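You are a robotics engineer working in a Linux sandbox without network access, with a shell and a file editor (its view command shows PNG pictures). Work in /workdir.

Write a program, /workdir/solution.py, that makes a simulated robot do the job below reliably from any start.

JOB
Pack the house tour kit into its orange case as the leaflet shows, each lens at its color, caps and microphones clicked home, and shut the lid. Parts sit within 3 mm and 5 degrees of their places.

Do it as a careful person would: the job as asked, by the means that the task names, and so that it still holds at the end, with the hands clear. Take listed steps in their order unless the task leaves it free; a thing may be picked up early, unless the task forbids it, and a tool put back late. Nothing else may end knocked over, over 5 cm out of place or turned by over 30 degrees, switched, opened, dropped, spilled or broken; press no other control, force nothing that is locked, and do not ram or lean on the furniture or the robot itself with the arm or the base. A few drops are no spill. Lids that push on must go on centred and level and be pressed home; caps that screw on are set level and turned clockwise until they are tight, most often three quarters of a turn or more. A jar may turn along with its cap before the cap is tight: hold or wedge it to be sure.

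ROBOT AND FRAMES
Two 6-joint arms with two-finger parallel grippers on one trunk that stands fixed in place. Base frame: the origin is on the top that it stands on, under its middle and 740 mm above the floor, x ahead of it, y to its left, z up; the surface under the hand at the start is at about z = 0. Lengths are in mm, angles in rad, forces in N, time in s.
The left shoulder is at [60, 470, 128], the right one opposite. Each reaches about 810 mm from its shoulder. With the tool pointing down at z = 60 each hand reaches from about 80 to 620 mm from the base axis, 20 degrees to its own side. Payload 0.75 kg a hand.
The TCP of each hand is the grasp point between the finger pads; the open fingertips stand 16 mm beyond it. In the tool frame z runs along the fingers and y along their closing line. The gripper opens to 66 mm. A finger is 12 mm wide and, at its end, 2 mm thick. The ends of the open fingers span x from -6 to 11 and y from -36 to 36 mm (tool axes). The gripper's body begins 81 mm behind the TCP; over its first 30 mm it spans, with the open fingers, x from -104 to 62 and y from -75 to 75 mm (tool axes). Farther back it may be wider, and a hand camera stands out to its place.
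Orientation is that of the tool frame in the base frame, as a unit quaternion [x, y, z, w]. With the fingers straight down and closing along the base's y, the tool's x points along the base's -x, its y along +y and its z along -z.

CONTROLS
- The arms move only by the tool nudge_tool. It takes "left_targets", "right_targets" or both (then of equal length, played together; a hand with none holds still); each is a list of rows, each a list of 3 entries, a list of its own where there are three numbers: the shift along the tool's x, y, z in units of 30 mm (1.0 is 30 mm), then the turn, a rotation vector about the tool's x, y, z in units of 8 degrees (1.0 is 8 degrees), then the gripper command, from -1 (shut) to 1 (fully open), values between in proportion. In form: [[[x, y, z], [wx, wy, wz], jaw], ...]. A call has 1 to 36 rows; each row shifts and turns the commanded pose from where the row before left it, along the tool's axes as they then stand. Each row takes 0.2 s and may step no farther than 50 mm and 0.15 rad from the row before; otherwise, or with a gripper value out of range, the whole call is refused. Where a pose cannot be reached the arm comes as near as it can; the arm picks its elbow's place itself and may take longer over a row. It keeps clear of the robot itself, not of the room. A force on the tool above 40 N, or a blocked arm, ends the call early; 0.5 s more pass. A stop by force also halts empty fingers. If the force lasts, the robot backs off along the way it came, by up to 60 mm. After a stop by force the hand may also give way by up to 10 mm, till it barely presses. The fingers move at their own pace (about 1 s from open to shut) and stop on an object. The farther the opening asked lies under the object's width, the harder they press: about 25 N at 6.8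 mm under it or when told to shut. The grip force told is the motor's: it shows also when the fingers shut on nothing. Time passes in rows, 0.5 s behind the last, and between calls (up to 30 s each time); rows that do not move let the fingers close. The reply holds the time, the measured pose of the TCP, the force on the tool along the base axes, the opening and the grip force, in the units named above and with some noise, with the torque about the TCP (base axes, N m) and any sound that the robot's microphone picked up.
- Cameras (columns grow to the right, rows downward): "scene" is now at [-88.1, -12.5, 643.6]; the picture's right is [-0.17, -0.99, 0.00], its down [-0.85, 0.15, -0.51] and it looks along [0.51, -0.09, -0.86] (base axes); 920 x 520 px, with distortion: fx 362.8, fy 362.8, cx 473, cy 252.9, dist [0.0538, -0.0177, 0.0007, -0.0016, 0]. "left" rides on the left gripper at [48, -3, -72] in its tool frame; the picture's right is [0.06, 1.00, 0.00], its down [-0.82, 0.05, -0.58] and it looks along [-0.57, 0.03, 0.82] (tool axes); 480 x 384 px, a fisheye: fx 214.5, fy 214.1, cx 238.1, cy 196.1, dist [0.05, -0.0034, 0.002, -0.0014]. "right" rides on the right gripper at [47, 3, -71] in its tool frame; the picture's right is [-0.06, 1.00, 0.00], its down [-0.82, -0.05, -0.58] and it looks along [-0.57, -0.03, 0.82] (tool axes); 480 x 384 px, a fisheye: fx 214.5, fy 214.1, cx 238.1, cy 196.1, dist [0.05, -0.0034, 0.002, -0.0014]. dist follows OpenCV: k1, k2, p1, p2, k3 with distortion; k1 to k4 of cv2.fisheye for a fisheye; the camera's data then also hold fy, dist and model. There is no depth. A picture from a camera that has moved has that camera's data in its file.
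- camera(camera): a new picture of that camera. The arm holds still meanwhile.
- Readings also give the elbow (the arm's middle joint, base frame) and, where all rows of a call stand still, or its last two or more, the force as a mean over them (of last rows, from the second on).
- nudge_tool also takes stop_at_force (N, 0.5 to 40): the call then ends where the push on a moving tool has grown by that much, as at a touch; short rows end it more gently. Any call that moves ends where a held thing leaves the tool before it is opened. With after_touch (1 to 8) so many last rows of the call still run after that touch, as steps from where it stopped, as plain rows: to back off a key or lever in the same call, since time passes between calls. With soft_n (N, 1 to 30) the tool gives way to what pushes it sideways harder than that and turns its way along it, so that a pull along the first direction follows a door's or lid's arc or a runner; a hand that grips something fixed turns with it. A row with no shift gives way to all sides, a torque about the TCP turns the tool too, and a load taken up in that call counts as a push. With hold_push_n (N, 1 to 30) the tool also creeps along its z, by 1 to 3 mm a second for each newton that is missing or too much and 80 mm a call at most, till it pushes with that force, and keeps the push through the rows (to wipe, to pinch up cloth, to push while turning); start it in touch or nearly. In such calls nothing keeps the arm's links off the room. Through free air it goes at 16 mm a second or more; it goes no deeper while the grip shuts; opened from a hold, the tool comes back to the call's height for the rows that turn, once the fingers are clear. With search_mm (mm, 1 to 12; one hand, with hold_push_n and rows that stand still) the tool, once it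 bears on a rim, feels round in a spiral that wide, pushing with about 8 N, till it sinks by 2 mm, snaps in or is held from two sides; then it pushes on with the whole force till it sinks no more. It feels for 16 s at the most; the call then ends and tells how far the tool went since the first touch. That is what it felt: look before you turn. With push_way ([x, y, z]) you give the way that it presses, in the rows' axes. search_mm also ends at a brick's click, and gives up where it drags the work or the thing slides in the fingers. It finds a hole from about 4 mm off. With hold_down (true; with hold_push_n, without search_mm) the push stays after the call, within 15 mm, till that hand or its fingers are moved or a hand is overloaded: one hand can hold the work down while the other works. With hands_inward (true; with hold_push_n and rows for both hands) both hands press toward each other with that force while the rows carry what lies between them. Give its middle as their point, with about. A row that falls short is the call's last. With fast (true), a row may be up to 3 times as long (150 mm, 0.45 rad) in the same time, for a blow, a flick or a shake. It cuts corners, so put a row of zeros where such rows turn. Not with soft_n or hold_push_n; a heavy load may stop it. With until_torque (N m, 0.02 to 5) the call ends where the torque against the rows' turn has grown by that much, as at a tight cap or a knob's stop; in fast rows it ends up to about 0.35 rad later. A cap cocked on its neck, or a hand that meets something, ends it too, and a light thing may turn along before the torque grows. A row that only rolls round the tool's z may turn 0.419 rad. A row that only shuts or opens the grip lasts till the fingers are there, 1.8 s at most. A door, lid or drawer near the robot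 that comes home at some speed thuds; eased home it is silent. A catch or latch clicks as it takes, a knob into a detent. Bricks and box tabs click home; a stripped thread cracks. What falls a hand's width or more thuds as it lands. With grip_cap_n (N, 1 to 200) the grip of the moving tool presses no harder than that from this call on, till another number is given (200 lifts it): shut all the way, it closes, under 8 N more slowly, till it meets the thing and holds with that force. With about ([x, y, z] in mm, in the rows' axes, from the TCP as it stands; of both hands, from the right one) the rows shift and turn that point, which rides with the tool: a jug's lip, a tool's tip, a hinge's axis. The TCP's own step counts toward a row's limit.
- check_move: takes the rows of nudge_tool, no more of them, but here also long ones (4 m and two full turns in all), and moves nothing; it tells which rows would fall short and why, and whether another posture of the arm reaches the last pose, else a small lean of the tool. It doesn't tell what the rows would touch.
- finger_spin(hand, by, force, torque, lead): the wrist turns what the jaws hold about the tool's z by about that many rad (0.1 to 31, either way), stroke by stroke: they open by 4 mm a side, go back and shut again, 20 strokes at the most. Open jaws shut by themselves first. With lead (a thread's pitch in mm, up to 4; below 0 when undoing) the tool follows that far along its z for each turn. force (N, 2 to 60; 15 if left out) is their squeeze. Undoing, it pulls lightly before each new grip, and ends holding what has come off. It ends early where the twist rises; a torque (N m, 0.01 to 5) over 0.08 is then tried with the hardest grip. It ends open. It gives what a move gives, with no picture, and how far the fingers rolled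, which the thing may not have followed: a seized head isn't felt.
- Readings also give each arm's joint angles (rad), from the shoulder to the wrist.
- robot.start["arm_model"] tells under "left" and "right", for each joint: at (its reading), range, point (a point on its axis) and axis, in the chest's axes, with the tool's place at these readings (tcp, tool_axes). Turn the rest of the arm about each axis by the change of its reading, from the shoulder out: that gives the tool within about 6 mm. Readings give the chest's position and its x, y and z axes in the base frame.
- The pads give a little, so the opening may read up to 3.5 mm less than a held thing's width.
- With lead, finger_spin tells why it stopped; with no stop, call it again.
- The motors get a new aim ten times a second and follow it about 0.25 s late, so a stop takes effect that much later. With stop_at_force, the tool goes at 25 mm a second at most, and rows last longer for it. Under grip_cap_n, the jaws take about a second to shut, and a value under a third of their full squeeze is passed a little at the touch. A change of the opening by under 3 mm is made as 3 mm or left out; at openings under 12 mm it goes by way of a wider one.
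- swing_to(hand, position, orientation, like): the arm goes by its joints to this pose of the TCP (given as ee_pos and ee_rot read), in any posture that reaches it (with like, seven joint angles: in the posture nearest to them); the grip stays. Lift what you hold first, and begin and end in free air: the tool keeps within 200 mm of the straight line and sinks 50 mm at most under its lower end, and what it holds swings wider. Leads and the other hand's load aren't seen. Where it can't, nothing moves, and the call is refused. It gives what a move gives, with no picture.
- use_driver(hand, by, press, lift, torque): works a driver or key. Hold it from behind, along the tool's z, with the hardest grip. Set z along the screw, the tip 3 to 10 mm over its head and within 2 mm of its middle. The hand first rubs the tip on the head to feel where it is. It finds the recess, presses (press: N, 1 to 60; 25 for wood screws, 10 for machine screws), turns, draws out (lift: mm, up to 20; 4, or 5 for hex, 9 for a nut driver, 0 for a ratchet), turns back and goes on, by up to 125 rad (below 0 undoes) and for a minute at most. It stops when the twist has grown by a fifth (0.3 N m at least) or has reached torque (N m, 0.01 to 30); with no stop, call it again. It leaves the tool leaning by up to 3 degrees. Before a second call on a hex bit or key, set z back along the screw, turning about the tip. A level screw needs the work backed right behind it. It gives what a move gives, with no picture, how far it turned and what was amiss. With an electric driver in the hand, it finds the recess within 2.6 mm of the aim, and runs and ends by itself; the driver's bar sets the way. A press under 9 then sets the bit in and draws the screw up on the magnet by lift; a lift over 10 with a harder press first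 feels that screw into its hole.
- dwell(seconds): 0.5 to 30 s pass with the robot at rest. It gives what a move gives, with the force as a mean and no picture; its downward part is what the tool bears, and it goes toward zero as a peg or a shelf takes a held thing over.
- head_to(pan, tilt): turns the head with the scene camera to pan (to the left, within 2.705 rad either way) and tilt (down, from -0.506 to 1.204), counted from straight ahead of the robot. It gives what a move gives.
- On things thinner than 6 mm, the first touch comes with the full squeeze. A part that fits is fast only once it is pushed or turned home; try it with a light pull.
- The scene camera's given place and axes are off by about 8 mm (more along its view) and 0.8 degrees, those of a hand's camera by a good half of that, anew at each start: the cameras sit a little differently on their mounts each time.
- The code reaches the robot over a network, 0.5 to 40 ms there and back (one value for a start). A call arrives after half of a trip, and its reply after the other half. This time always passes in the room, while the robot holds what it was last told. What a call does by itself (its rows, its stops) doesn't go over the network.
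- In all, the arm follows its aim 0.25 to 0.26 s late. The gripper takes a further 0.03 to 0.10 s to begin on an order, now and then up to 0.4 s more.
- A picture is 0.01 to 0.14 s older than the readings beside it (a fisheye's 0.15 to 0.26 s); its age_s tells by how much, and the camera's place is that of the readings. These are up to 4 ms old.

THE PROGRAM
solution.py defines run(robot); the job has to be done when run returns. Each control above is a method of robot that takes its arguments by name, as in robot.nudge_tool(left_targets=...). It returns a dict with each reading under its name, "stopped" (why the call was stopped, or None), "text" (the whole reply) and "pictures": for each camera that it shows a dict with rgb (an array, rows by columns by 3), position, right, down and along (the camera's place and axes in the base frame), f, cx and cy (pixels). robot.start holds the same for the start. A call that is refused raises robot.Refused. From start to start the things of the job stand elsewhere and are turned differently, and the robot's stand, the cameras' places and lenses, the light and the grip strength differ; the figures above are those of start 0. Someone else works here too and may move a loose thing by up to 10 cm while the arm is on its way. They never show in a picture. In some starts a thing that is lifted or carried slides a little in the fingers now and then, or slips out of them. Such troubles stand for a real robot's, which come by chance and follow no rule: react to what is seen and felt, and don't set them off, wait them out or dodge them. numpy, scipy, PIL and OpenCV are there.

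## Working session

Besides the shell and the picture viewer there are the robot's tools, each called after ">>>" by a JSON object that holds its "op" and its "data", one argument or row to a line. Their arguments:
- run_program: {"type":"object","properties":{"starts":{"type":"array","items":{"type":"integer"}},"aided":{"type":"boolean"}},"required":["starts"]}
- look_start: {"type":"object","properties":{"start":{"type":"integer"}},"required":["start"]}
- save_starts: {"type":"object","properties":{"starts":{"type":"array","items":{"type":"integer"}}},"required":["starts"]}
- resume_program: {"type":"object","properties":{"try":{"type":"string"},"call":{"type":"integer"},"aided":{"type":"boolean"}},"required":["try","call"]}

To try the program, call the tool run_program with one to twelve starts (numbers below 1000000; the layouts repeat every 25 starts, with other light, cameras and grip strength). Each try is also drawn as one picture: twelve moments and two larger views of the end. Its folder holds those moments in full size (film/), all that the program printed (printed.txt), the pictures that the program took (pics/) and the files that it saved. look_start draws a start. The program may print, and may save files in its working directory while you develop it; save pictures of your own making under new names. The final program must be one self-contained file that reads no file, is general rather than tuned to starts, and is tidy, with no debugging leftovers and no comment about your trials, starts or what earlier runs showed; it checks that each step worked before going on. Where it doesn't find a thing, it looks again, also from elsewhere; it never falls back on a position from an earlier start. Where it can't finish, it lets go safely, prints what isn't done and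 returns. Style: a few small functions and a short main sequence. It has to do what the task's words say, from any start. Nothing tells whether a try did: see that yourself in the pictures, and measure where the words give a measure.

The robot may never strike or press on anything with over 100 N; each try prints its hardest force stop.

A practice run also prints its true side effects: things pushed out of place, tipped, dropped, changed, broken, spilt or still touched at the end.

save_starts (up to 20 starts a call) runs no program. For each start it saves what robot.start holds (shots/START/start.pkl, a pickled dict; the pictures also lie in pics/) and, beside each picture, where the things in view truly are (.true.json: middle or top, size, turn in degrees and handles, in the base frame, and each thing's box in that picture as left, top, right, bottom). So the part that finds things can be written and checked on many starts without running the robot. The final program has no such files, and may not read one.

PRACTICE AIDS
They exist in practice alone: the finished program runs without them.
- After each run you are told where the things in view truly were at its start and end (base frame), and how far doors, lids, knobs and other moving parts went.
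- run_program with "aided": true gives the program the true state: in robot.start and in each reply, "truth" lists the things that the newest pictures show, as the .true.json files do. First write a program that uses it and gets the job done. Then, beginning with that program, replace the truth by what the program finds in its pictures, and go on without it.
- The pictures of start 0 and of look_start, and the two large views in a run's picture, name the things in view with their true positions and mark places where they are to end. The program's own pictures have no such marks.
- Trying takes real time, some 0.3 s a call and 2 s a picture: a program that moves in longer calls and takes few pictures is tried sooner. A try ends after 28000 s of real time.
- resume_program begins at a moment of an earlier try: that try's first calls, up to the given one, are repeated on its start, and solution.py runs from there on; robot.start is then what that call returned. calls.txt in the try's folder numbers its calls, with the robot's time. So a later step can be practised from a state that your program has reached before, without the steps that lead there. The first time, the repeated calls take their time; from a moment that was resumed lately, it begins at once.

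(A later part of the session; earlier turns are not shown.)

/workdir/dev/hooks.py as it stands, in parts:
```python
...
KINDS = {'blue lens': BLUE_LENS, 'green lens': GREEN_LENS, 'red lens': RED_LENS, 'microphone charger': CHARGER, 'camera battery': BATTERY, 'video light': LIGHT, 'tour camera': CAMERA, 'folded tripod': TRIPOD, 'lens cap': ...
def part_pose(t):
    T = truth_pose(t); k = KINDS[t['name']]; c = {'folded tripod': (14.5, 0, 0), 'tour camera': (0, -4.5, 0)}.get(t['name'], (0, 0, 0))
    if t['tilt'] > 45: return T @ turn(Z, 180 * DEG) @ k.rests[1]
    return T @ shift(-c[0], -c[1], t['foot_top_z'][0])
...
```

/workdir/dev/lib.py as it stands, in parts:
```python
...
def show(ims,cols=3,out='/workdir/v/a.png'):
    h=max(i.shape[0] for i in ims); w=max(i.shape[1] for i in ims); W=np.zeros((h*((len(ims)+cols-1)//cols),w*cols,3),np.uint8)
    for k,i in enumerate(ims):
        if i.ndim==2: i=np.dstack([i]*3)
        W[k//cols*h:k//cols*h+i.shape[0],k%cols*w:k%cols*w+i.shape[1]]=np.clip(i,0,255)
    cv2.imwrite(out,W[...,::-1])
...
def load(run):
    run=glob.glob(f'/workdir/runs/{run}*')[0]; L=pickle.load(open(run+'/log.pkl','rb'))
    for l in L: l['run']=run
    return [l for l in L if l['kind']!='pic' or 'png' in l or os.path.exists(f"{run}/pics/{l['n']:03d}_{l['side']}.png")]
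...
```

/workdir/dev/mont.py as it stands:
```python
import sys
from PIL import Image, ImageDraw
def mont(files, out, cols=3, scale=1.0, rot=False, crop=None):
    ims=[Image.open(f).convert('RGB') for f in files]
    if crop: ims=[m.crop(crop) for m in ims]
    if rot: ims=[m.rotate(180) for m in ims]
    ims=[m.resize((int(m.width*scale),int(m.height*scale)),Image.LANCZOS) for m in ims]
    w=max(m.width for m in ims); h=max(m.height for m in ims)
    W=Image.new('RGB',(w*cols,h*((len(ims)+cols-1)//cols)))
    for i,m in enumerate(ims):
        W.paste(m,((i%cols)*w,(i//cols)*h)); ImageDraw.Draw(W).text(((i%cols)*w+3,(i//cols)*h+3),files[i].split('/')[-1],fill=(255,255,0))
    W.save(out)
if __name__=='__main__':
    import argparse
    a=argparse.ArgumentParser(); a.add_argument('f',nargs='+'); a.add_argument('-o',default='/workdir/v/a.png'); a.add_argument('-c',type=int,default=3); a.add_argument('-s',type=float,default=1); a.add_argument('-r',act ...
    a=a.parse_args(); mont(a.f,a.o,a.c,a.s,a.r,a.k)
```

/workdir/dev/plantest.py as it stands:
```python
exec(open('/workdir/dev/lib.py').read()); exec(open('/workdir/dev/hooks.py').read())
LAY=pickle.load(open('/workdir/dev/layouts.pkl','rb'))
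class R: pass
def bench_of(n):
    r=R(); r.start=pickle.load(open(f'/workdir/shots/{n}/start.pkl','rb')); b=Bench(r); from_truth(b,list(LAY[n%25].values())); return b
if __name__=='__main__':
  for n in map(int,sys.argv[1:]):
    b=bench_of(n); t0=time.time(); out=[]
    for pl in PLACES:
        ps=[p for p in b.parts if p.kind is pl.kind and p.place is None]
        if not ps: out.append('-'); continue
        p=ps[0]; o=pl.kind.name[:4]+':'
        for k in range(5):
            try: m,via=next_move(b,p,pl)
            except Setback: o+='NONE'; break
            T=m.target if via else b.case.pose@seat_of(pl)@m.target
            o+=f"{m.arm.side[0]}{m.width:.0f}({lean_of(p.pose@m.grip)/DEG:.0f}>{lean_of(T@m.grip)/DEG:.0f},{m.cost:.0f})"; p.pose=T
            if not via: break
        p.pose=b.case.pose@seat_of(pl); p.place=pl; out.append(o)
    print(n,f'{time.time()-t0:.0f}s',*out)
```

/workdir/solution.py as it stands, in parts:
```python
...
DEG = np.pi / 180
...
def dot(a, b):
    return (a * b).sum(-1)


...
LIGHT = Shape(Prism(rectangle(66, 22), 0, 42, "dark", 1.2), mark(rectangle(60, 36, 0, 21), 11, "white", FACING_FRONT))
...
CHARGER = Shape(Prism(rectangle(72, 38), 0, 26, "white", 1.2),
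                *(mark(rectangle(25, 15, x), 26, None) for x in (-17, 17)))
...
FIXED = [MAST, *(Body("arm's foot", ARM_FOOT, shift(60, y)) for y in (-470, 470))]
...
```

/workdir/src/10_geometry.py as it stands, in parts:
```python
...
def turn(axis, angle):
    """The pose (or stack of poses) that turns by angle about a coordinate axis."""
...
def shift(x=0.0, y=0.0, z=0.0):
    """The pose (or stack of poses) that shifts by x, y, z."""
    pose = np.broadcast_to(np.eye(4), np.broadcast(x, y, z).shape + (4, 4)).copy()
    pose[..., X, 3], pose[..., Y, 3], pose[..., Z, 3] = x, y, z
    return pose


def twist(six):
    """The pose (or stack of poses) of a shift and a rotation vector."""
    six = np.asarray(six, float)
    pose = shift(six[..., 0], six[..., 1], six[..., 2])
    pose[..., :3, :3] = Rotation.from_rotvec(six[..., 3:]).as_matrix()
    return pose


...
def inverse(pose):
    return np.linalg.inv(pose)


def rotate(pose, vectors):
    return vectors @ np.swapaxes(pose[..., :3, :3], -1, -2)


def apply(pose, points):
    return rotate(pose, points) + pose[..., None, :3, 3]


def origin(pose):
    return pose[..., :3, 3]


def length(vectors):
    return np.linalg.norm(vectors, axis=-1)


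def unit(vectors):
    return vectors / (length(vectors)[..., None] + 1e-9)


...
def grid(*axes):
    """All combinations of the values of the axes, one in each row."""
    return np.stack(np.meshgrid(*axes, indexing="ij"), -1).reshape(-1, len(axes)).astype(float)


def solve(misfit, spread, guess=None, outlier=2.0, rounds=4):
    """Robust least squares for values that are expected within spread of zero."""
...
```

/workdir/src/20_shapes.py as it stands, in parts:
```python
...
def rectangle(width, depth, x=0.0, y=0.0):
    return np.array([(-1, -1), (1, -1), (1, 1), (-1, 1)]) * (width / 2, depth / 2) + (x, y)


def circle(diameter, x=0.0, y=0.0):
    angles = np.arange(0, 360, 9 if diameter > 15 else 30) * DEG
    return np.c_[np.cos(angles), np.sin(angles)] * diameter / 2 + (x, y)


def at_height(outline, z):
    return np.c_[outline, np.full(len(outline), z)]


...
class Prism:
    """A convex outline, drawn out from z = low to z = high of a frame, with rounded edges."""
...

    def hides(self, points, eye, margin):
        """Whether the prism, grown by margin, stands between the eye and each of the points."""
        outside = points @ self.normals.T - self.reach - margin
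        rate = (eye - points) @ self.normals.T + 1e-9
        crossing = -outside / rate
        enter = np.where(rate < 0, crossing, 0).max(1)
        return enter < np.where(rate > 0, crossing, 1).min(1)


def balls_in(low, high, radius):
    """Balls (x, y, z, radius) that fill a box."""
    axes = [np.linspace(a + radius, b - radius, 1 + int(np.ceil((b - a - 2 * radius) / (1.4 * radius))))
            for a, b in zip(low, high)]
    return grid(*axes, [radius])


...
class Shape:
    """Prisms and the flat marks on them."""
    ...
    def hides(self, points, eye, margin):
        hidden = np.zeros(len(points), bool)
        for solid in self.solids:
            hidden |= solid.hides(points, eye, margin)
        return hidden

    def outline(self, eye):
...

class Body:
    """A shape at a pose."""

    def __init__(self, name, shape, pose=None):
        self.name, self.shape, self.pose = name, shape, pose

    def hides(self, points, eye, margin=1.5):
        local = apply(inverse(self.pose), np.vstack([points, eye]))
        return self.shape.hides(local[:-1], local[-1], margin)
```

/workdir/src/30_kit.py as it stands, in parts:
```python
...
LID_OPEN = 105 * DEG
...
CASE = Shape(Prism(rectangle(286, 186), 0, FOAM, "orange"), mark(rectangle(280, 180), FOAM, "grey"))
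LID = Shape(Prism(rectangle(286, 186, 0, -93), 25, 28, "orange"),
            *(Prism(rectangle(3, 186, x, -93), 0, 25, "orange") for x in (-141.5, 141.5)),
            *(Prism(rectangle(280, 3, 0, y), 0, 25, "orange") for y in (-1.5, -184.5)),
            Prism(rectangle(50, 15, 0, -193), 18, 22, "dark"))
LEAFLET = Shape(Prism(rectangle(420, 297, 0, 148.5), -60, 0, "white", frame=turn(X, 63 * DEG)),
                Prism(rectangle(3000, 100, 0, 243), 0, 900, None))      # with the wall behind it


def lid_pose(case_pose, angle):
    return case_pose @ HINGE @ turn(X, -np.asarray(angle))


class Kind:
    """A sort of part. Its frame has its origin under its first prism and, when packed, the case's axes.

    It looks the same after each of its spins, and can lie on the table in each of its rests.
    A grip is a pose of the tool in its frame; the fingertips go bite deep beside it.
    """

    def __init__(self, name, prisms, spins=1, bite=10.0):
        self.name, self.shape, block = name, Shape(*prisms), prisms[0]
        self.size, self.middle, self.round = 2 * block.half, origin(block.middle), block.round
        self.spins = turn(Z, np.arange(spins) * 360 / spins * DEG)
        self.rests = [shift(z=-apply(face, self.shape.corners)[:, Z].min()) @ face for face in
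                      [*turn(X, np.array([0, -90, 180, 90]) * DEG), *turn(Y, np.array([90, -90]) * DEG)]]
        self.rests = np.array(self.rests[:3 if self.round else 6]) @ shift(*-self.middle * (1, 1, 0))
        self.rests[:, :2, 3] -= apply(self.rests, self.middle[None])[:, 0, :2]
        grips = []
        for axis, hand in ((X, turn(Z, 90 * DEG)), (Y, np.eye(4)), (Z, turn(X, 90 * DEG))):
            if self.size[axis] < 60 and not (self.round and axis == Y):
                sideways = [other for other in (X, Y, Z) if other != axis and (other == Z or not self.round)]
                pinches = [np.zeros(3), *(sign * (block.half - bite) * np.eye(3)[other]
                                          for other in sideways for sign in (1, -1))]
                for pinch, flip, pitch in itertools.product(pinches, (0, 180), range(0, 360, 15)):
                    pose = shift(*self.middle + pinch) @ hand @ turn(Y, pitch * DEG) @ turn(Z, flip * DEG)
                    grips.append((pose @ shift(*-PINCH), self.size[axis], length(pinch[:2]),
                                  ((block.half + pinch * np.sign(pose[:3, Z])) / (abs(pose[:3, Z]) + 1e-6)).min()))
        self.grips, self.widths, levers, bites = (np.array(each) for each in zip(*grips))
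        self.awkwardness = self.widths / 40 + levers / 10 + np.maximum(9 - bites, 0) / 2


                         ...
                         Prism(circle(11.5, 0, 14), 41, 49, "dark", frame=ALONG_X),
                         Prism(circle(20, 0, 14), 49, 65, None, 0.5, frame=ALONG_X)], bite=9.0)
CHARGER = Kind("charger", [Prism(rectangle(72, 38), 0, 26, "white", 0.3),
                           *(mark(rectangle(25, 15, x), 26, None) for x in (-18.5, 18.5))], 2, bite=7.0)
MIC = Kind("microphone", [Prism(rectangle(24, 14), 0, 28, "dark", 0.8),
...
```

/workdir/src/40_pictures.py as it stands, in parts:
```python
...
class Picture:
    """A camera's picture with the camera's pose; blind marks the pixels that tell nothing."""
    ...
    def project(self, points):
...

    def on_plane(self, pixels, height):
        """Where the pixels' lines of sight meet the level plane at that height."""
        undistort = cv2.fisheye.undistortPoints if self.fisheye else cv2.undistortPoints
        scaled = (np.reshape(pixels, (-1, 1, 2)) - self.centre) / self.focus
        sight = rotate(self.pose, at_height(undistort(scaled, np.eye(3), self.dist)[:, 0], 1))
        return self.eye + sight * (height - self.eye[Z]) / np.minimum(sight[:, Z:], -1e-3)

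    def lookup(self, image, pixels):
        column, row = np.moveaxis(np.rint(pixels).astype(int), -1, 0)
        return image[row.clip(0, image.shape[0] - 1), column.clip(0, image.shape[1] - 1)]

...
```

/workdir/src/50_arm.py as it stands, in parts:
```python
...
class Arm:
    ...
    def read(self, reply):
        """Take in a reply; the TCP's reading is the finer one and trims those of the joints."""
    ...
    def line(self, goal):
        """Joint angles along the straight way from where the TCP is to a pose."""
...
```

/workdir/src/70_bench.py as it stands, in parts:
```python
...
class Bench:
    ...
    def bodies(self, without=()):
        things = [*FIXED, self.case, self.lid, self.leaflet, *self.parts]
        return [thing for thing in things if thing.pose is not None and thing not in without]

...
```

```bash
cd /workdir && cat > /tmp/a.py <<'E'
import pickle
LAY=pickle.load(open('/workdir/dev/layouts.pkl','rb'))
for n in range(25):
    T=list(LAY[n].values()); g=lambda nm:[(t['centre'],t.get('yaw'),t.get('size') if nm=='leaflet' else '') for t in T if t['name']==nm]
    print(n,len(T),g('orange kit case'),g('leaflet'))
E
python3 /tmp/a.py; python3 dev/mont.py shots/{3,6,9,12,13,15,19,20,22,23,24,0}/pics/000_scene.png -c 3 -s 0.72
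```

```text
0 16 [([257.0, -64.0, 18.0], -89.0, '')] []
1 16 [([339.0, -28.0, 18.0], -88.0, '')] [([581.0, 297.0, 133.0], -88.0, [420.0, 193.0, 265.0])]
2 17 [([284.0, 29.0, 18.0], -111.0, '')] [([609.0, 386.0, 133.0], -91.0, [420.0, 193.0, 265.0])]
3 16 [([393.0, 11.0, 18.0], -10.0, '')] []
4 17 [([206.0, 29.0, 18.0], -80.0, '')] [([547.0, 396.0, 133.0], -91.0, [420.0, 193.0, 265.0])]
5 16 [([351.0, 3.0, 18.0], -159.0, '')] [([603.0, 369.0, 133.0], -87.0, [420.0, 193.0, 265.0])]
6 16 [([320.0, 40.0, 18.0], -90.0, '')] []
7 17 [([345.0, 24.0, 18.0], -89.0, '')] [([604.0, 307.0, 133.0], -90.0, [420.0, 193.0, 265.0])]
8 16 [([336.0, -91.0, 18.0], -98.0, '')] [([585.0, 256.0, 133.0], -90.0, [420.0, 193.0, 265.0])]
9 17 [([306.0, -45.0, 18.0], -83.0, '')] [([547.0, 290.0, 133.0], -94.0, [420.0, 193.0, 265.0])]
10 16 [([341.0, -35.0, 18.0], -79.0, '')] [([599.0, 348.0, 133.0], -89.0, [420.0, 193.0, 265.0])]
11 17 [([352.0, 58.0, 18.0], -93.0, '')] [([577.0, 376.0, 133.0], -91.0, [420.0, 193.0, 265.0])]
12 16 [([288.0, -49.0, 18.0], -89.0, '')] []
13 16 [([245.0, -51.0, 18.0], -92.0, '')] []
14 16 [([324.0, -15.0, 18.0], -99.0, '')] [([565.0, 271.0, 133.0], -94.0, [420.0, 193.0, 265.0])]
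15 16 [([360.0, 3.0, 18.0], -87.0, '')] [([613.0, 338.0, 133.0], -89.0, [420.0, 193.0, 265.0])]
16 16 [([305.0, -116.0, 18.0], -68.0, '')] []
17 16 [([346.0, -48.0, 18.0], -80.0, '')] [([579.0, 346.0, 133.0], -89.0, [420.0, 193.0, 265.0])]
18 17 [([351.0, -35.0, 18.0], -95.0, '')] [([603.0, 374.0, 133.0], -89.0, [420.0, 193.0, 265.0])]
19 17 [([227.0, 94.0, 18.0], -4.0, '')] [([537.0, 343.0, 133.0], -90.0, [420.0, 193.0, 265.0])]
20 15 [([329.0, 35.0, 18.0], -92.0, '')] [([584.0, 413.0, 133.0], -92.0, [420.0, 193.0, 265.0])]
21 16 [([243.0, -3.0, 18.0], -78.0, '')] [([536.0, 318.0, 133.0], -90.0, [420.0, 193.0, 265.0])]
22 16 [([235.0, -56.0, 18.0], 10.0, '')] []
23 16 [([336.0, -19.0, 18.0], -96.0, '')] []
24 16 [([306.0, -9.0, 18.0], -6.0, '')] []
```

View /workdir/v/a.png

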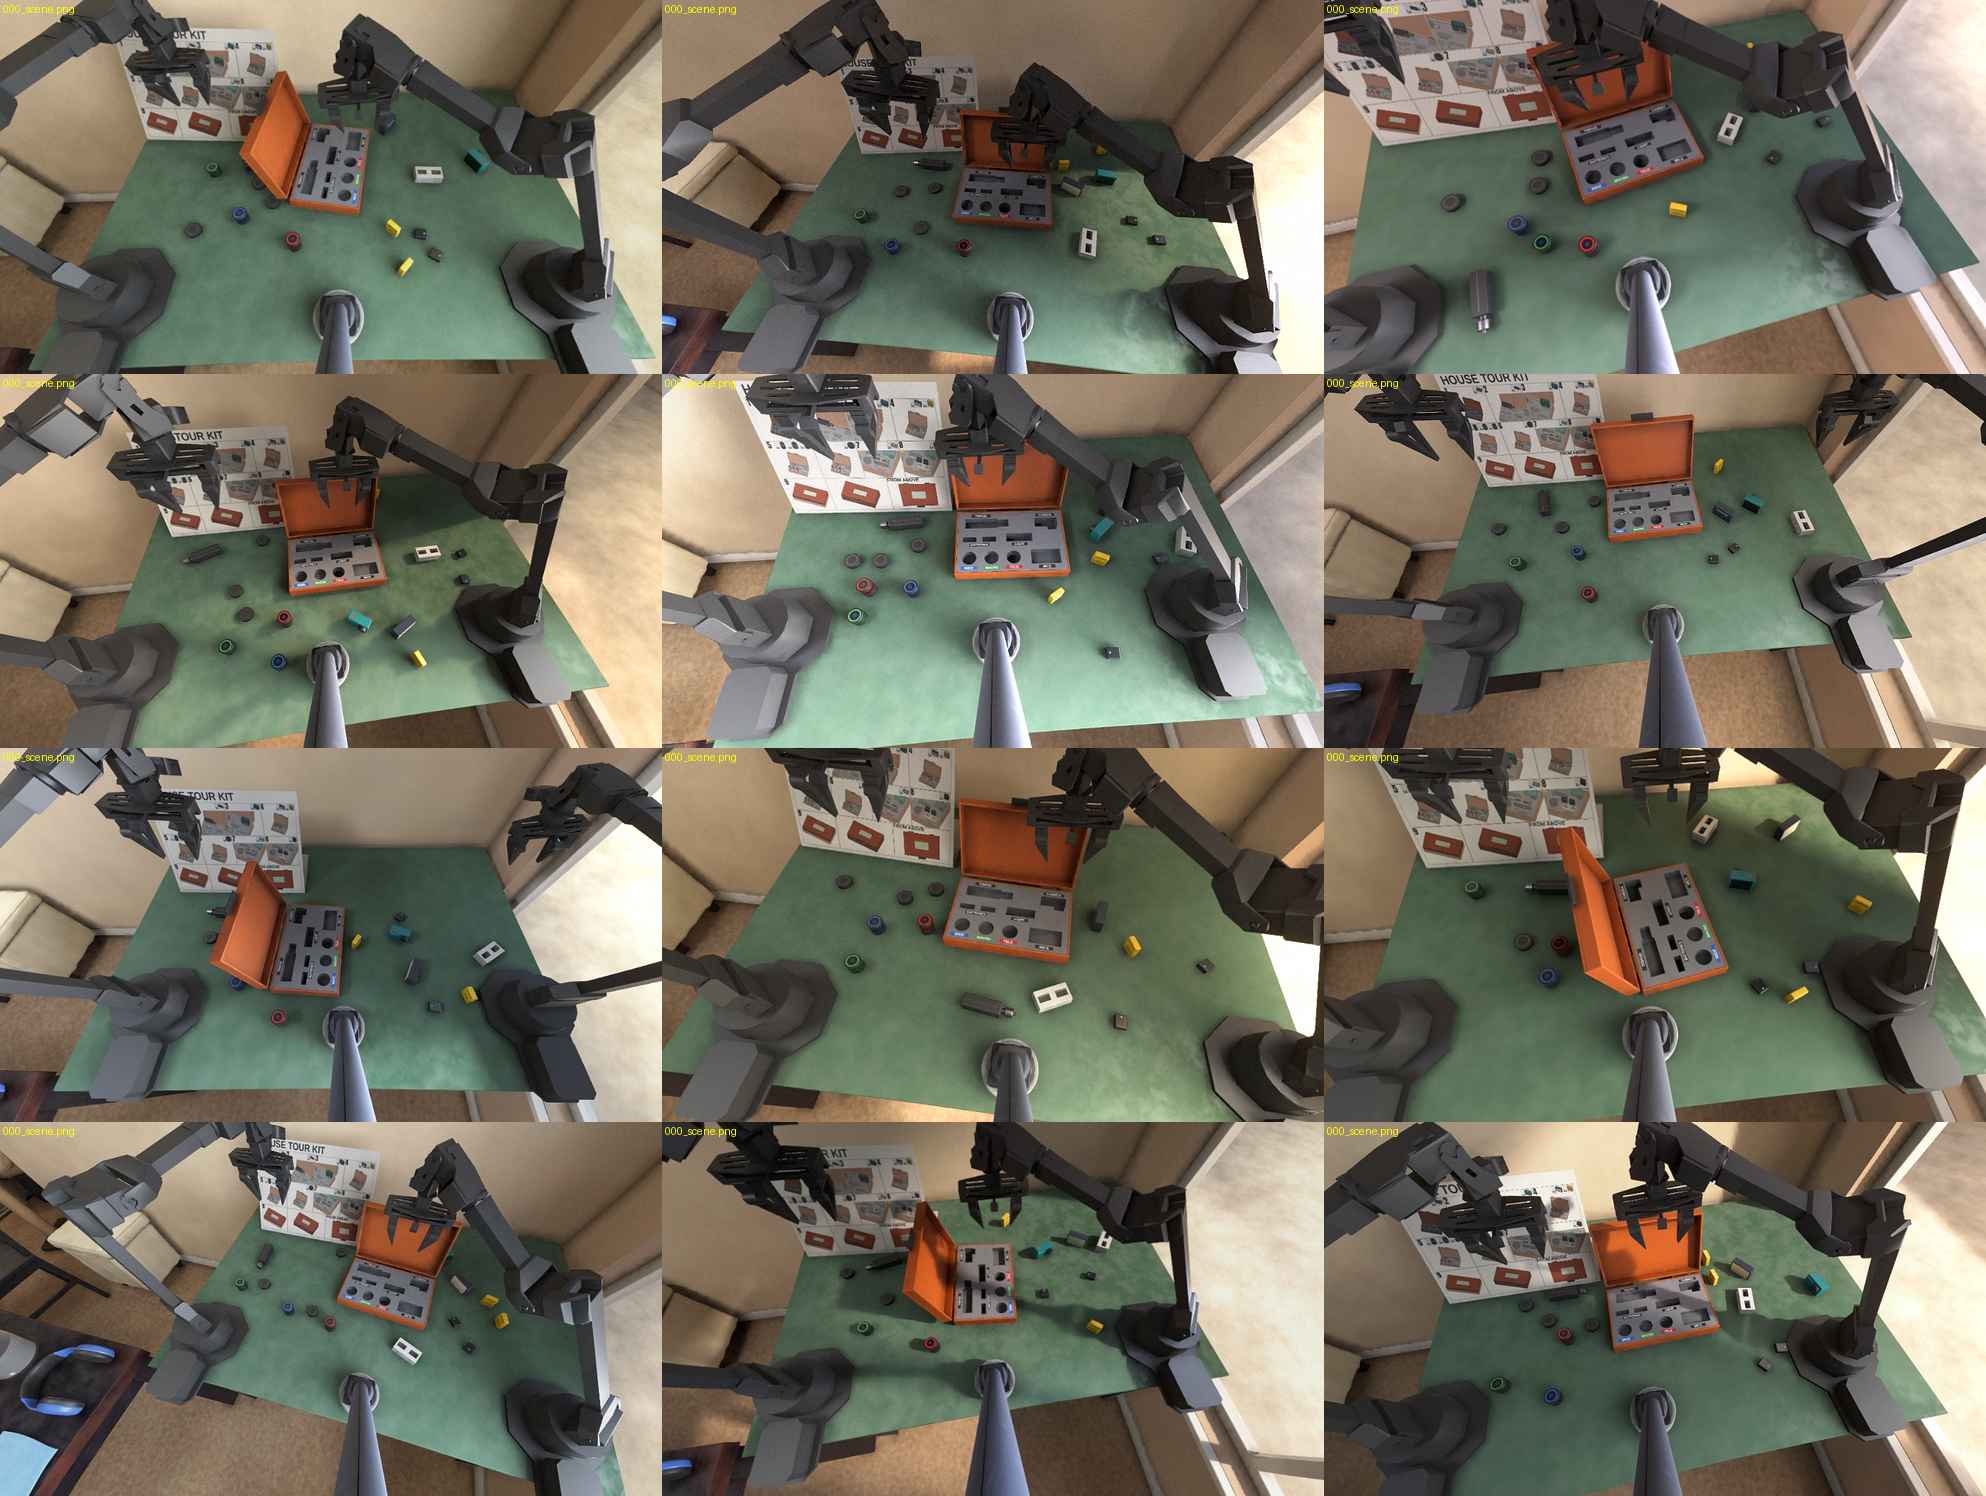

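```bash
cd /workdir
python3 - <<'E'
s=open('/workdir/src/20_shapes.py').read()
s=s.replace('''

class Body:''','''
    def faces(self, eye):
        """The prisms that show from the eye, in the order in which to paint them."""
        def lies_over(prism):
            return prism.flat or (prism.normals @ eye > prism.reach)[self.touching(prism)].any()
        return sorted((prism for prism in self.prisms if not prism.flat or prism.normals[-1] @ eye > prism.reach[-1]),
                      key=lies_over)


class Body:''') if 0 else s
open('/workdir/src/20_shapes.py','w').write(s)
E
cat > dev/colours.py <<'E'
exec(open('/workdir/dev/plantest.py').read().split("if __name__")[0])
def true_picture(n,cam='scene'):
    st=pickle.load(open(f'/workdir/shots/{n}/start.pkl','rb')); p=Picture(st['pictures'][cam]); T=[t for t in json.load(open(f'/workdir/shots/{n}/pics/000_{cam}.true.json'))['things'] if t['name'] in KINDS and 'box' in t]
    T=[t for t in T if t['box'][0]>3 and t['box'][1]>3 and t['box'][2]<p.rgb.shape[1]-4 and t['box'][3]<p.rgb.shape[0]-4]
    C=np.array([t['centre'] for t in T]); B=np.array([((t['box'][0]+t['box'][2])/2-.5,(t['box'][1]+t['box'][3])/2-.5) for t in T]); P0=p.pose
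    def mis(s): p.pose=P0@twist(s); return (p.project(C)-B).ravel()/.6
    if len(T)>2: s=solve(mis,(8,8,12,.015,.015,.015),None,np.inf); s=solve(mis,(8,8,12,.015,.015,.015),s,2); p.err=np.median(abs(mis(s)))*.6; p.six=s
    return p,T
def samples(shape):
    out=[]
    for pr in shape.prisms:
        if pr.flat: 
            c=pr.corners.mean(0); pts=c+(pr.corners-c)*(.87 if pr.half[0]==14 else .5); out+=[(q,pr.normals[-1],pr.colour) for q in pts[:40:3]] if pr.half[0]>5 else [(c,pr.normals[-1],pr.colour)]
        else:
            for nrm,r in list(zip(pr.normals,pr.reach))[::-1][:42:(3 if pr.round else 1)]:
                f=pr.corners[pr.corners@nrm>r-1e-3]; c=f.mean(0)
                if len(shape.prisms)==4 and pr is shape.prisms[0]: continue
                if shape is LIGHT.shape and nrm[1]<-.9: continue
                if shape is CHARGER.shape and nrm[2]>.9: f=c+(f-c)*(.1,1,1)
                out+=[(c+(q-c)*.4,nrm,pr.colour) for q in f[:8]]
    return out
if __name__=='__main__':
    import collections
    D=collections.defaultdict(list); S={k:samples(k.shape) for k in KINDS.values()}
    for n in range(65):
        p,T=true_picture(n); lg=np.log(p.smooth+8); F=np.dstack([lg[...,1]-(lg[...,0]+lg[...,2])/2,lg[...,0]-lg[...,2],lg.mean(2)])
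        g=grid(np.arange(0,500,12),np.arange(-450,450,12),[0]); f=p.lookup(F,p.project(g)); f=f[f[:,0]>.12]; ref=np.median(f,0)
        if n<25: print(n,p.six[:3].round(0),(p.six[3:]/DEG).round(1),round(p.err,2),ref)
        D['table']+=list(f[::20]-ref*(0,1,1)); 
        for t in T:
            k=KINDS[t['name']]; P=part_pose(t)
            for q,nrm,col in S[k]:
                w=apply(P,q[None])[0]
                if dot(rotate(P,nrm),unit(p.eye-w))>.35 and not k.shape.hides((q+nrm*.3)[None],origin(inverse(P)@p.pose),-.1)[0]: D[col].append(p.lookup(F,p.project(w))-ref*(0,1,1))
    im=np.zeros((800,1600,3),np.uint8)+30; COL=dict(table=(0,130,0),dark=(150,150,150),white=(255,255,255),yellow=(255,255,0),teal=(0,180,180),blue=(50,80,255),green=(80,255,80),red=(255,0,0),cyan=(255,0,255))
    for c,col in COL.items():
        f=np.array(D[c]); print(c,len(f),np.percentile(f,[5,25,50,75,95],axis=0).T.round(2).tolist())
        for a in f[np.random.permutation(len(f))[:1500]]:
            cv2.circle(im,(int(400+a[0]*400),int(400-a[1]*250)),1,col,-1); cv2.circle(im,(int(1200+a[0]*400),int(400-a[2]*250)),1,col,-1)
    for v in np.arange(-1,1.1,.2): cv2.line(im,(int(400+v*400),790),(int(400+v*400),800),(255,255,255)); cv2.line(im,(int(1200+v*400),790),(int(1200+v*400),800),(255,255,255))
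    show([im],1)
E
python3 dev/colours.py
```

```text
0 [  4.   4. -13.] [-0.1 -0.1  1. ] 0.36 [ 0.19 -0.04  4.39]
1 [-3. -5.  8.] [ 0.3 -0.7  0.4] 0.22 [ 0.19 -0.06  4.78]
2 [-6.  3.  9.] [-0.1 -0.3 -0.1] 0.25 [ 0.17 -0.04  4.44]
3 [3. 4. 1.] [-0.1  0.   0.3] 0.32 [ 0.21 -0.05  4.61]
4 [ 0. -1. 11.] [-0.2 -0.8 -0.1] 0.32 [0.21 0.08 4.61]
5 [-5.  4. -7.] [-0.7  0.  -0.5] 0.22 [ 0.19 -0.06  4.38]
6 [ 5. 10.  8.] [-0.2  0.   0.8] 0.23 [ 0.17 -0.02  4.41]
7 [6. 7. 7.] [ 0.5  0.7 -0.1] 0.25 [0.19 0.17 4.83]
8 [-2.  3. 13.] [0.6 0.2 0.3] 0.26 [0.16 0.08 4.6 ]
9 [-4.  6. -1.] [-0.4  0.3  0.1] 0.28 [ 0.15 -0.03  4.54]
10 [ 2.  1. -2.] [-0.3 -0.5  0.6] 0.17 [ 0.2  -0.16  4.42]
11 [ -0.   5. -11.] [ 0.7  0.5 -0.1] 0.27 [0.2  0.05 4.79]
12 [3. 8. 6.] [-0.5  0.8 -0.1] 0.27 [0.2  0.06 4.56]
13 [-3.  6. -4.] [-0.3  1.1  0.6] 0.28 [ 0.18 -0.06  4.73]
14 [-3. -6.  6.] [ 0.5 -0.1  0. ] 0.28 [0.22 0.03 4.94]
15 [-3. 12.  1.] [ 0.4 -1.1 -0.5] 0.36 [ 0.18 -0.01  4.58]
16 [0. 3. 2.] [-0.  -0.1 -0. ] 0.31 [0.2  0.05 4.65]
17 [9. 5. 9.] [0.9 0.5 0.3] 0.28 [ 0.2  -0.03  4.4 ]
18 [ 4. -3.  4.] [-0.   0.5  0.2] 0.26 [ 0.17 -0.13  4.59]
19 [-7. -0. -3.] [0.2 0.1 0.1] 0.35 [ 0.18 -0.13  4.34]
20 [-2.  4.  1.] [ 0.4  0.7 -0.8] 0.25 [0.21 0.11 4.58]
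21 [6. 1. 8.] [-0.  -0.6 -0.5] 0.29 [0.21 0.06 4.39]
22 [2. 5. 5.] [-0.8  0.8 -0.1] 0.21 [0.2  0.08 4.25]
23 [ -1.  -2. -13.] [-0.3 -0.3  0.1] 0.27 [ 0.19 -0.11  4.61]
24 [ -0.   6. -14.] [ 0.2 -0.3  0.1] 0.28 [0.19 0.01 4.55]
table 6873 [[0.15, 0.17, 0.19, 0.21, 0.24], [-0.07, -0.02, -0.0, 0.03, 0.1], [-0.53, -0.18, 0.0, 0.13, 0.3]]
dark 10043 [[-0.11, -0.04, -0.0, 0.06, 0.15], [-0.45, -0.11, -0.02, 0.05, 0.14], [-1.16, -0.81, -0.59, -0.41, -0.19]]
white 544 [[-0.02, 0.0, 0.01, 0.03, 0.06], [0.01, 0.06, 0.09, 0.14, 0.28], [-0.22, 0.09, 0.37, 0.72, 0.91]]
yellow 947 [[0.17, 0.37, 0.46, 0.54, 0.67], [0.57, 1.11, 1.37, 1.56, 1.86], [-0.77, -0.32, 0.02, 0.4, 0.69]]
teal 410 [[-0.07, 0.2, 0.3, 0.38, 0.52], [-1.05, -0.78, -0.57, -0.22, 1.1], [-1.66, -0.74, -0.3, -0.02, 0.25]]
blue 1519 [[-0.11, -0.08, -0.04, 0.01, 0.06], [-0.94, -0.77, -0.65, -0.54, -0.42], [-0.98, -0.7, -0.17, 0.03, 0.16]]
green 1746 [[0.3, 0.37, 0.45, 0.55, 0.69], [-0.16, -0.11, -0.05, 0.03, 0.12], [-1.03, -0.79, -0.36, 0.02, 0.23]]
red 1498 [[-0.46, -0.36, -0.28, -0.17, -0.04], [0.14, 0.52, 0.79, 0.9, 1.04], [-1.0, -0.64, -0.28, -0.1, 0.07]]
cyan 130 [[0.06, 0.09, 0.11, 0.14, 0.18], [-0.4, -0.31, -0.25, -0.19, -0.05], [-0.28, -0.04, 0.18, 0.32, 0.51]]
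```

View /workdir/v/a.png

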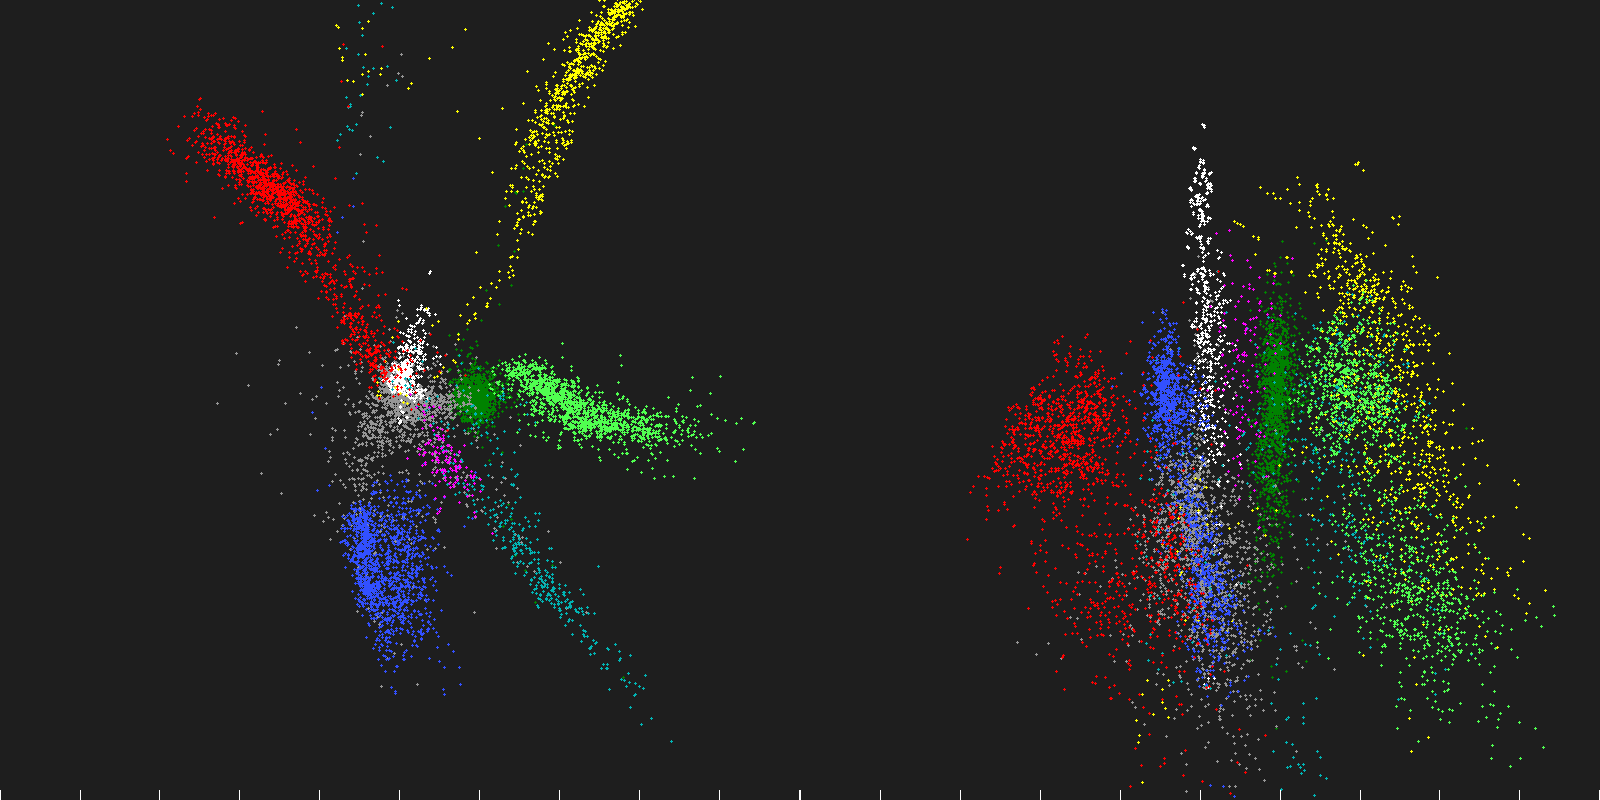

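```bash
cd /workdir && python3 - <<'E'
s=open('src/20_shapes.py').read()
i=s.index('    def hides(self, points, eye, margin):\n        """Whether the prism'); j=s.index('def balls_in')
s=s[:i]+'''    def entry(self, points, eye, margin):
        """Where the sight from the eye (0) to each point (1) enters the prism, grown by margin; else inf."""
        rate = self.normals @ (points - eye).T + 1e-9
        crossing = (self.reach + margin - self.normals @ eye)[:, None] / rate
        enter = np.where(rate < 0, crossing, 0).max(0)
        return np.where(enter < np.where(rate > 0, crossing, np.inf).min(0), enter, np.inf)


'''+s[j:]
s=s.replace('''        hidden = np.zeros(len(points), bool)
        for solid in self.solids:
            hidden |= solid.hides(points, eye, margin)
        return hidden
''','''        return np.min([solid.entry(points, eye, margin) for solid in self.solids], 0, initial=1) < 1

    def painted(self, points, eye):
        """For each colour, whether the sight from the eye through each of the points meets it first."""
        entries = np.array([prism.entry(points, eye, 0.02 * prism.flat) for prism in self.prisms])
        colours = np.array([prism.colour for prism in self.prisms])[entries.argmin(0)]
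        met = np.isfinite(entries).any(0)
        return {prism.colour: met & (colours == prism.colour) for prism in self.prisms}
''')
s=s.replace("np.min([solid.entry(points, eye, margin) for solid in self.solids], 0, initial=1) < 1","np.any([np.zeros(len(points))] + [solid.entry(points, eye, margin) < 1 for solid in self.solids], 0)")
open('src/20_shapes.py','w').write(s)

s=open('src/30_kit.py').read()
s=s.replace('''LEAFLET = Shape(Prism(rectangle(420, 297, 0, 148.5), -60, 0, "white", frame=turn(X, 63 * DEG)),
                Prism(rectangle(3000, 100, 0, 243), 0, 900, None))      # with the wall behind it
''','''LEAFLET = Shape(Prism(rectangle(420, 297, 0, 148.5), -5, 0, "any", frame=turn(X, 63 * DEG)))
WALL = Shape(Prism(rectangle(3000, 100, 0, 243), 0, 900, None))         # in the leaflet's frame
''').replace('49, 65, None','49, 65, "grey"').replace('26, None) for x in (-18.5','26, "grey") for x in (-18.5')
s=s.replace('''class Kind:''','''OPEN_CASE = Shape(*CASE.prisms, *(Prism(rectangle(*2 * plate.half[:2]), -plate.half[Z], plate.half[Z], plate.colour,
                                        frame=lid_pose(np.eye(4), LID_OPEN) @ plate.middle) for plate in LID.solids))


class Kind:''')
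open('src/30_kit.py','w').write(s)

s=open('src/40_pictures.py').read()
i=s.index('    def on_plane'); j=s.index('    def lookup')
s=s[:i]+'''    def far_points(self, pixels):
        """Points on the pixels' lines of sight: where these meet the table, or 2 m off."""
        undistort = cv2.fisheye.undistortPoints if self.fisheye else cv2.undistortPoints
        scaled = (np.reshape(pixels, (-1, 1, 2)) - self.centre) / self.focus
        sight = unit(rotate(self.pose, at_height(undistort(scaled, np.eye(3), self.dist)[:, 0], 1)))
        return self.eye + sight * self.eye[Z] / np.maximum(-sight[:, Z:], self.eye[Z] / 2000)

    def covered(self, bodies, margin):
        """The pixels that are blind or that show one of the bodies, grown by margin."""
        height, width = self.blind.shape
        points = self.far_points(grid(np.arange(1, height, 3), np.arange(1, width, 3))[:, ::-1])
        hidden = np.any([np.zeros(len(points))] + [body.hides(points, self.eye, margin) for body in bodies], 0)
        hidden = hidden.reshape((height + 1) // 3, -1).astype(np.uint8)
        return cv2.resize(hidden, (width, height), interpolation=cv2.INTER_NEAREST) | self.blind

'''+s[j:]
open('src/40_pictures.py','w').write(s)
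s=open('src/70_bench.py').read()
s=s.replace("things = [*FIXED, self.case, self.lid, self.leaflet, *self.parts]","things = [*FIXED, self.case, self.lid, self.leaflet, Body(\"wall\", WALL, self.leaflet.pose), *self.parts]")
open('src/70_bench.py','w').write(s)
E
cat > src/45_finding.py <<'E'
# ---------------------------------------------------------------- finding things by colour and shape

# Each colour is a stretch in the plane of greenness and warmth (logarithms of colour ratios).
TINTS = {"grey": ((-0.04, -0.12), (0.0, 0.12)), "yellow": ((0.25, 0.7), (0.75, 2.2)),
         "teal": ((0.2, -0.33), (0.7, -1.5)), "blue": ((-0.05, -0.42), (-0.04, -1.3)),
         "green": ((0.36, 0.03), (0.95, -0.2)), "red": ((-0.15, 0.38), (-0.6, 1.4)),
         "cyan": ((0.08, -0.22), (0.3, -0.7)), "orange": ((-0.05, 0.75), (-0.15, 2.4))}
Match = collections.namedtuple("Match", "quality pose")


def blurred_mean(values, weights, size):
    return cv2.blur(values * weights, (size, size)) / (cv2.blur(weights, (size, size)) + 1e-6)


class Colours:
    """How much each pixel of a picture looks like the table and like each colour, from 0 to 1."""

    def __init__(self, picture, known=(), margin=3):
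        self.picture = picture
        logs = np.log(cv2.GaussianBlur(picture.rgb, (0, 0), 1.1 if picture.fisheye else 0.7) + 8)
        red, green, blue = np.moveaxis(logs, -1, 0)
        greenness, warmth, light = green - (red + blue) / 2, red - blue, logs.mean(2)
        self.noise = 0.035 + 1.0 / np.exp(light)
        table = (abs(greenness - 0.21) < 0.1) & (abs(warmth) < 0.35) & (picture.blind == 0)
        table[0, 0] = True
        self.tint = np.dstack([greenness, warmth - np.median(warmth[table])])
        lighter = light - blurred_mean(light, table.astype(np.float32) + 1e-4, 81)
        glare = (light - np.median(light[table]) - 0.15).clip(0, 0.6)
        usual = np.median(greenness[table])
        paler = np.maximum(usual * (0.85 - glare) - greenness, 0)
        self.like = {"table": np.exp(-0.5 * ((paler ** 2 + np.maximum(greenness - usual * 1.3, 0) ** 2
                                              + np.maximum(abs(self.tint[..., 1]) - 0.1, 0) ** 2 / 4) / self.noise ** 2))}
        self.like.update({colour: self.likeness(*np.array(ends)) for colour, ends in TINTS.items()})
        bright = (0.5 + (lighter + 0.1) * 1.5).clip(0, 1)
        self.like.update(white=self.like["grey"] * (0.3 + 0.7 * bright), dark=self.like["grey"] * (1 - 0.7 * bright),
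                         any=1 - self.like["table"])
        self.open = (picture.covered(known, margin) == 0).astype(np.float32)

    def likeness(self, start, end):
        way = (end - start).astype(np.float32)
        offset = self.tint - start.astype(np.float32)
        offset -= (offset @ way / (way @ way)).clip(0, 1)[..., None] * way
        return np.exp(-0.5 * (length(offset * (1, 0.6)) / (self.noise + 0.1 * length(self.tint))) ** 2)

    def sample(self, points):
        """The likenesses at a grid of points, and whether the picture is open there."""
        pixels = self.picture.project(points).astype(np.float32)
        like = {colour: cv2.remap(image.astype(np.float32), pixels, None, cv2.INTER_LINEAR)
                for colour, image in self.like.items()}
        return like, cv2.remap(self.open, pixels, None, cv2.INTER_LINEAR)

    def match(self, shape, poses, reach, cell):
        """For each of the poses, the best match of the shape within reach (mm) of it, sideways.

        The quality is 1 where all of the shape shows in its colours with the table all round it.
        """
        eye = self.picture.eye
        centre = apply(poses, shape.corners).mean((0, 1))
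        aside = unit(np.cross(centre - eye, (1e-6, 0, 1)))
        axes = np.array([unit(np.cross(centre - eye, aside)), aside]) * cell
        corners = apply(poses, shape.corners).reshape(-1, 3) - eye
        spread = corners / (corners @ (centre - eye))[:, None].clip(1) * dot(centre - eye, centre - eye) @ axes.T
        half, extra = (abs(spread).max(0) / cell ** 2 + 4).astype(int).clip(0, 120), int(reach / cell)
        points = centre + np.moveaxis(np.indices(2 * (half + extra) + 1), 0, -1) @ axes - (half + extra) @ axes
        like, open_ = self.sample(points)
        middle = points[extra:len(points) - extra, extra:points.shape[1] - extra]
        matches = []
        for pose in poses:
            local = apply(inverse(pose), np.vstack([middle.reshape(-1, 3), eye]))
            masks = {colour: mask.reshape(middle.shape[:2]).astype(np.float32) * (1 + 7 * (colour == "cyan"))
                     for colour, mask in shape.painted(local[:-1], local[-1]).items()}
            inside = sum(masks.values()).clip(0, 1)
            masks["table"] = cv2.dilate(inside, np.ones((7, 7), np.uint8)) - inside
            gains = {colour: like[colour] - (1 if colour == "table" else like["table"]) for colour in masks}
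            score = sum(cv2.matchTemplate(gains[colour] * open_, masks[colour], cv2.TM_CCORR) for colour in masks)
            best = np.array(np.unravel_index(score.argmax(), score.shape))
            sight = centre + (best - extra) @ axes - eye
            moved = eye + sight * (centre - eye)[Z] / min(sight[Z], -1) - centre
            matches.append(Match(score.max() / max(inside.sum(), 1), shift(*moved[:2]) @ pose))
        return matches

    def best_match(self, shape, poses, reach, cell, turning=7.5):
        """The best match among the poses, refined in its place and its turn."""
        best = max(self.match(shape, poses, reach, cell), key=lambda match: match.quality)
        for step, near in ((turning / 1.5, reach / 3), (turning / 4, 3 * cell)):
            pivot = shift(*apply(best.pose, shape.corners).mean(0))
            poses = pivot @ turn(Z, np.array([-1, 0, 1] if turning else [0]) * step * DEG) @ inverse(pivot) @ best.pose
            best = max(self.match(shape, poses, near, cell), key=lambda match: match.quality)
        return best

    def blobs(self):
        """Spots on the table where something shows that is not known."""
        xs, ys = np.arange(-160, 760, 4), np.arange(-660, 661, 4)
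        points = grid(xs, ys, [12]).reshape(len(xs), len(ys), 3)
        like, open_ = self.sample(points)
        something = cv2.GaussianBlur((1 - like["table"]) * open_, (0, 0), 2.0)
        round_it = cv2.blur(like["table"] * open_, (41, 41)) / (cv2.blur(open_, (41, 41)) + 0.02)
        something *= (round_it > 0.5) & (length(points - self.picture.eye) < 2.2 * self.picture.eye[Z])
        spots = []
        while something.max() > 0.45 and len(spots) < 50:
            row, column = np.unravel_index(something.argmax(), something.shape)
            spots.append(points[row, column])
            cv2.circle(something, (int(column), int(row)), 9, 0, -1)
        return spots


def poses_at(kind, rests, spot):
    """The poses, 15 degrees apart, that a part can have at a spot when it lies in one of the rests."""
    poses = []
    for rest in rests:
        upright = abs(rest[Z, Z]) > 0.9
        yaws = np.arange(0, 360 / (len(kind.spins) if upright else 1), 15) * DEG
        poses.append(shift(*spot[:2]) @ turn(Z, yaws) @ rest)
    return np.vstack(poses)
E
cat > dev/maps.py <<'E'
exec(open('/workdir/dev/plantest.py').read().split("if __name__")[0])
COL=dict(table=(0,90,0),dark=(110,110,110),white=(255,255,255),yellow=(255,255,0),teal=(0,180,180),blue=(50,80,255),green=(80,255,80),red=(255,0,0),cyan=(255,0,255),orange=(255,128,0))
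def cmap(c): 
    L=np.array([c.like[k] for k in COL]); return np.array(list(COL.values()))[L.argmax(0)]*L.max(0)[...,None]*(.4+.6*c.open[...,None])
if __name__=='__main__':
    ims=[]
    for n in map(int,sys.argv[1:]):
        st=pickle.load(open(f'/workdir/shots/{n}/start.pkl','rb')); p=Picture(st['pictures']['scene']); t=time.time(); c=Colours(p,FIXED,10); print(time.time()-t); ims+=[cmap(c)]
    show(ims,2)
E
python3 dev/maps.py 6 9 13 24 0 19
```

```text
0.37683892250061035
0.339993953704834
0.2972755432128906
0.2989978790283203
0.31830549240112305
0.3047621250152588
```

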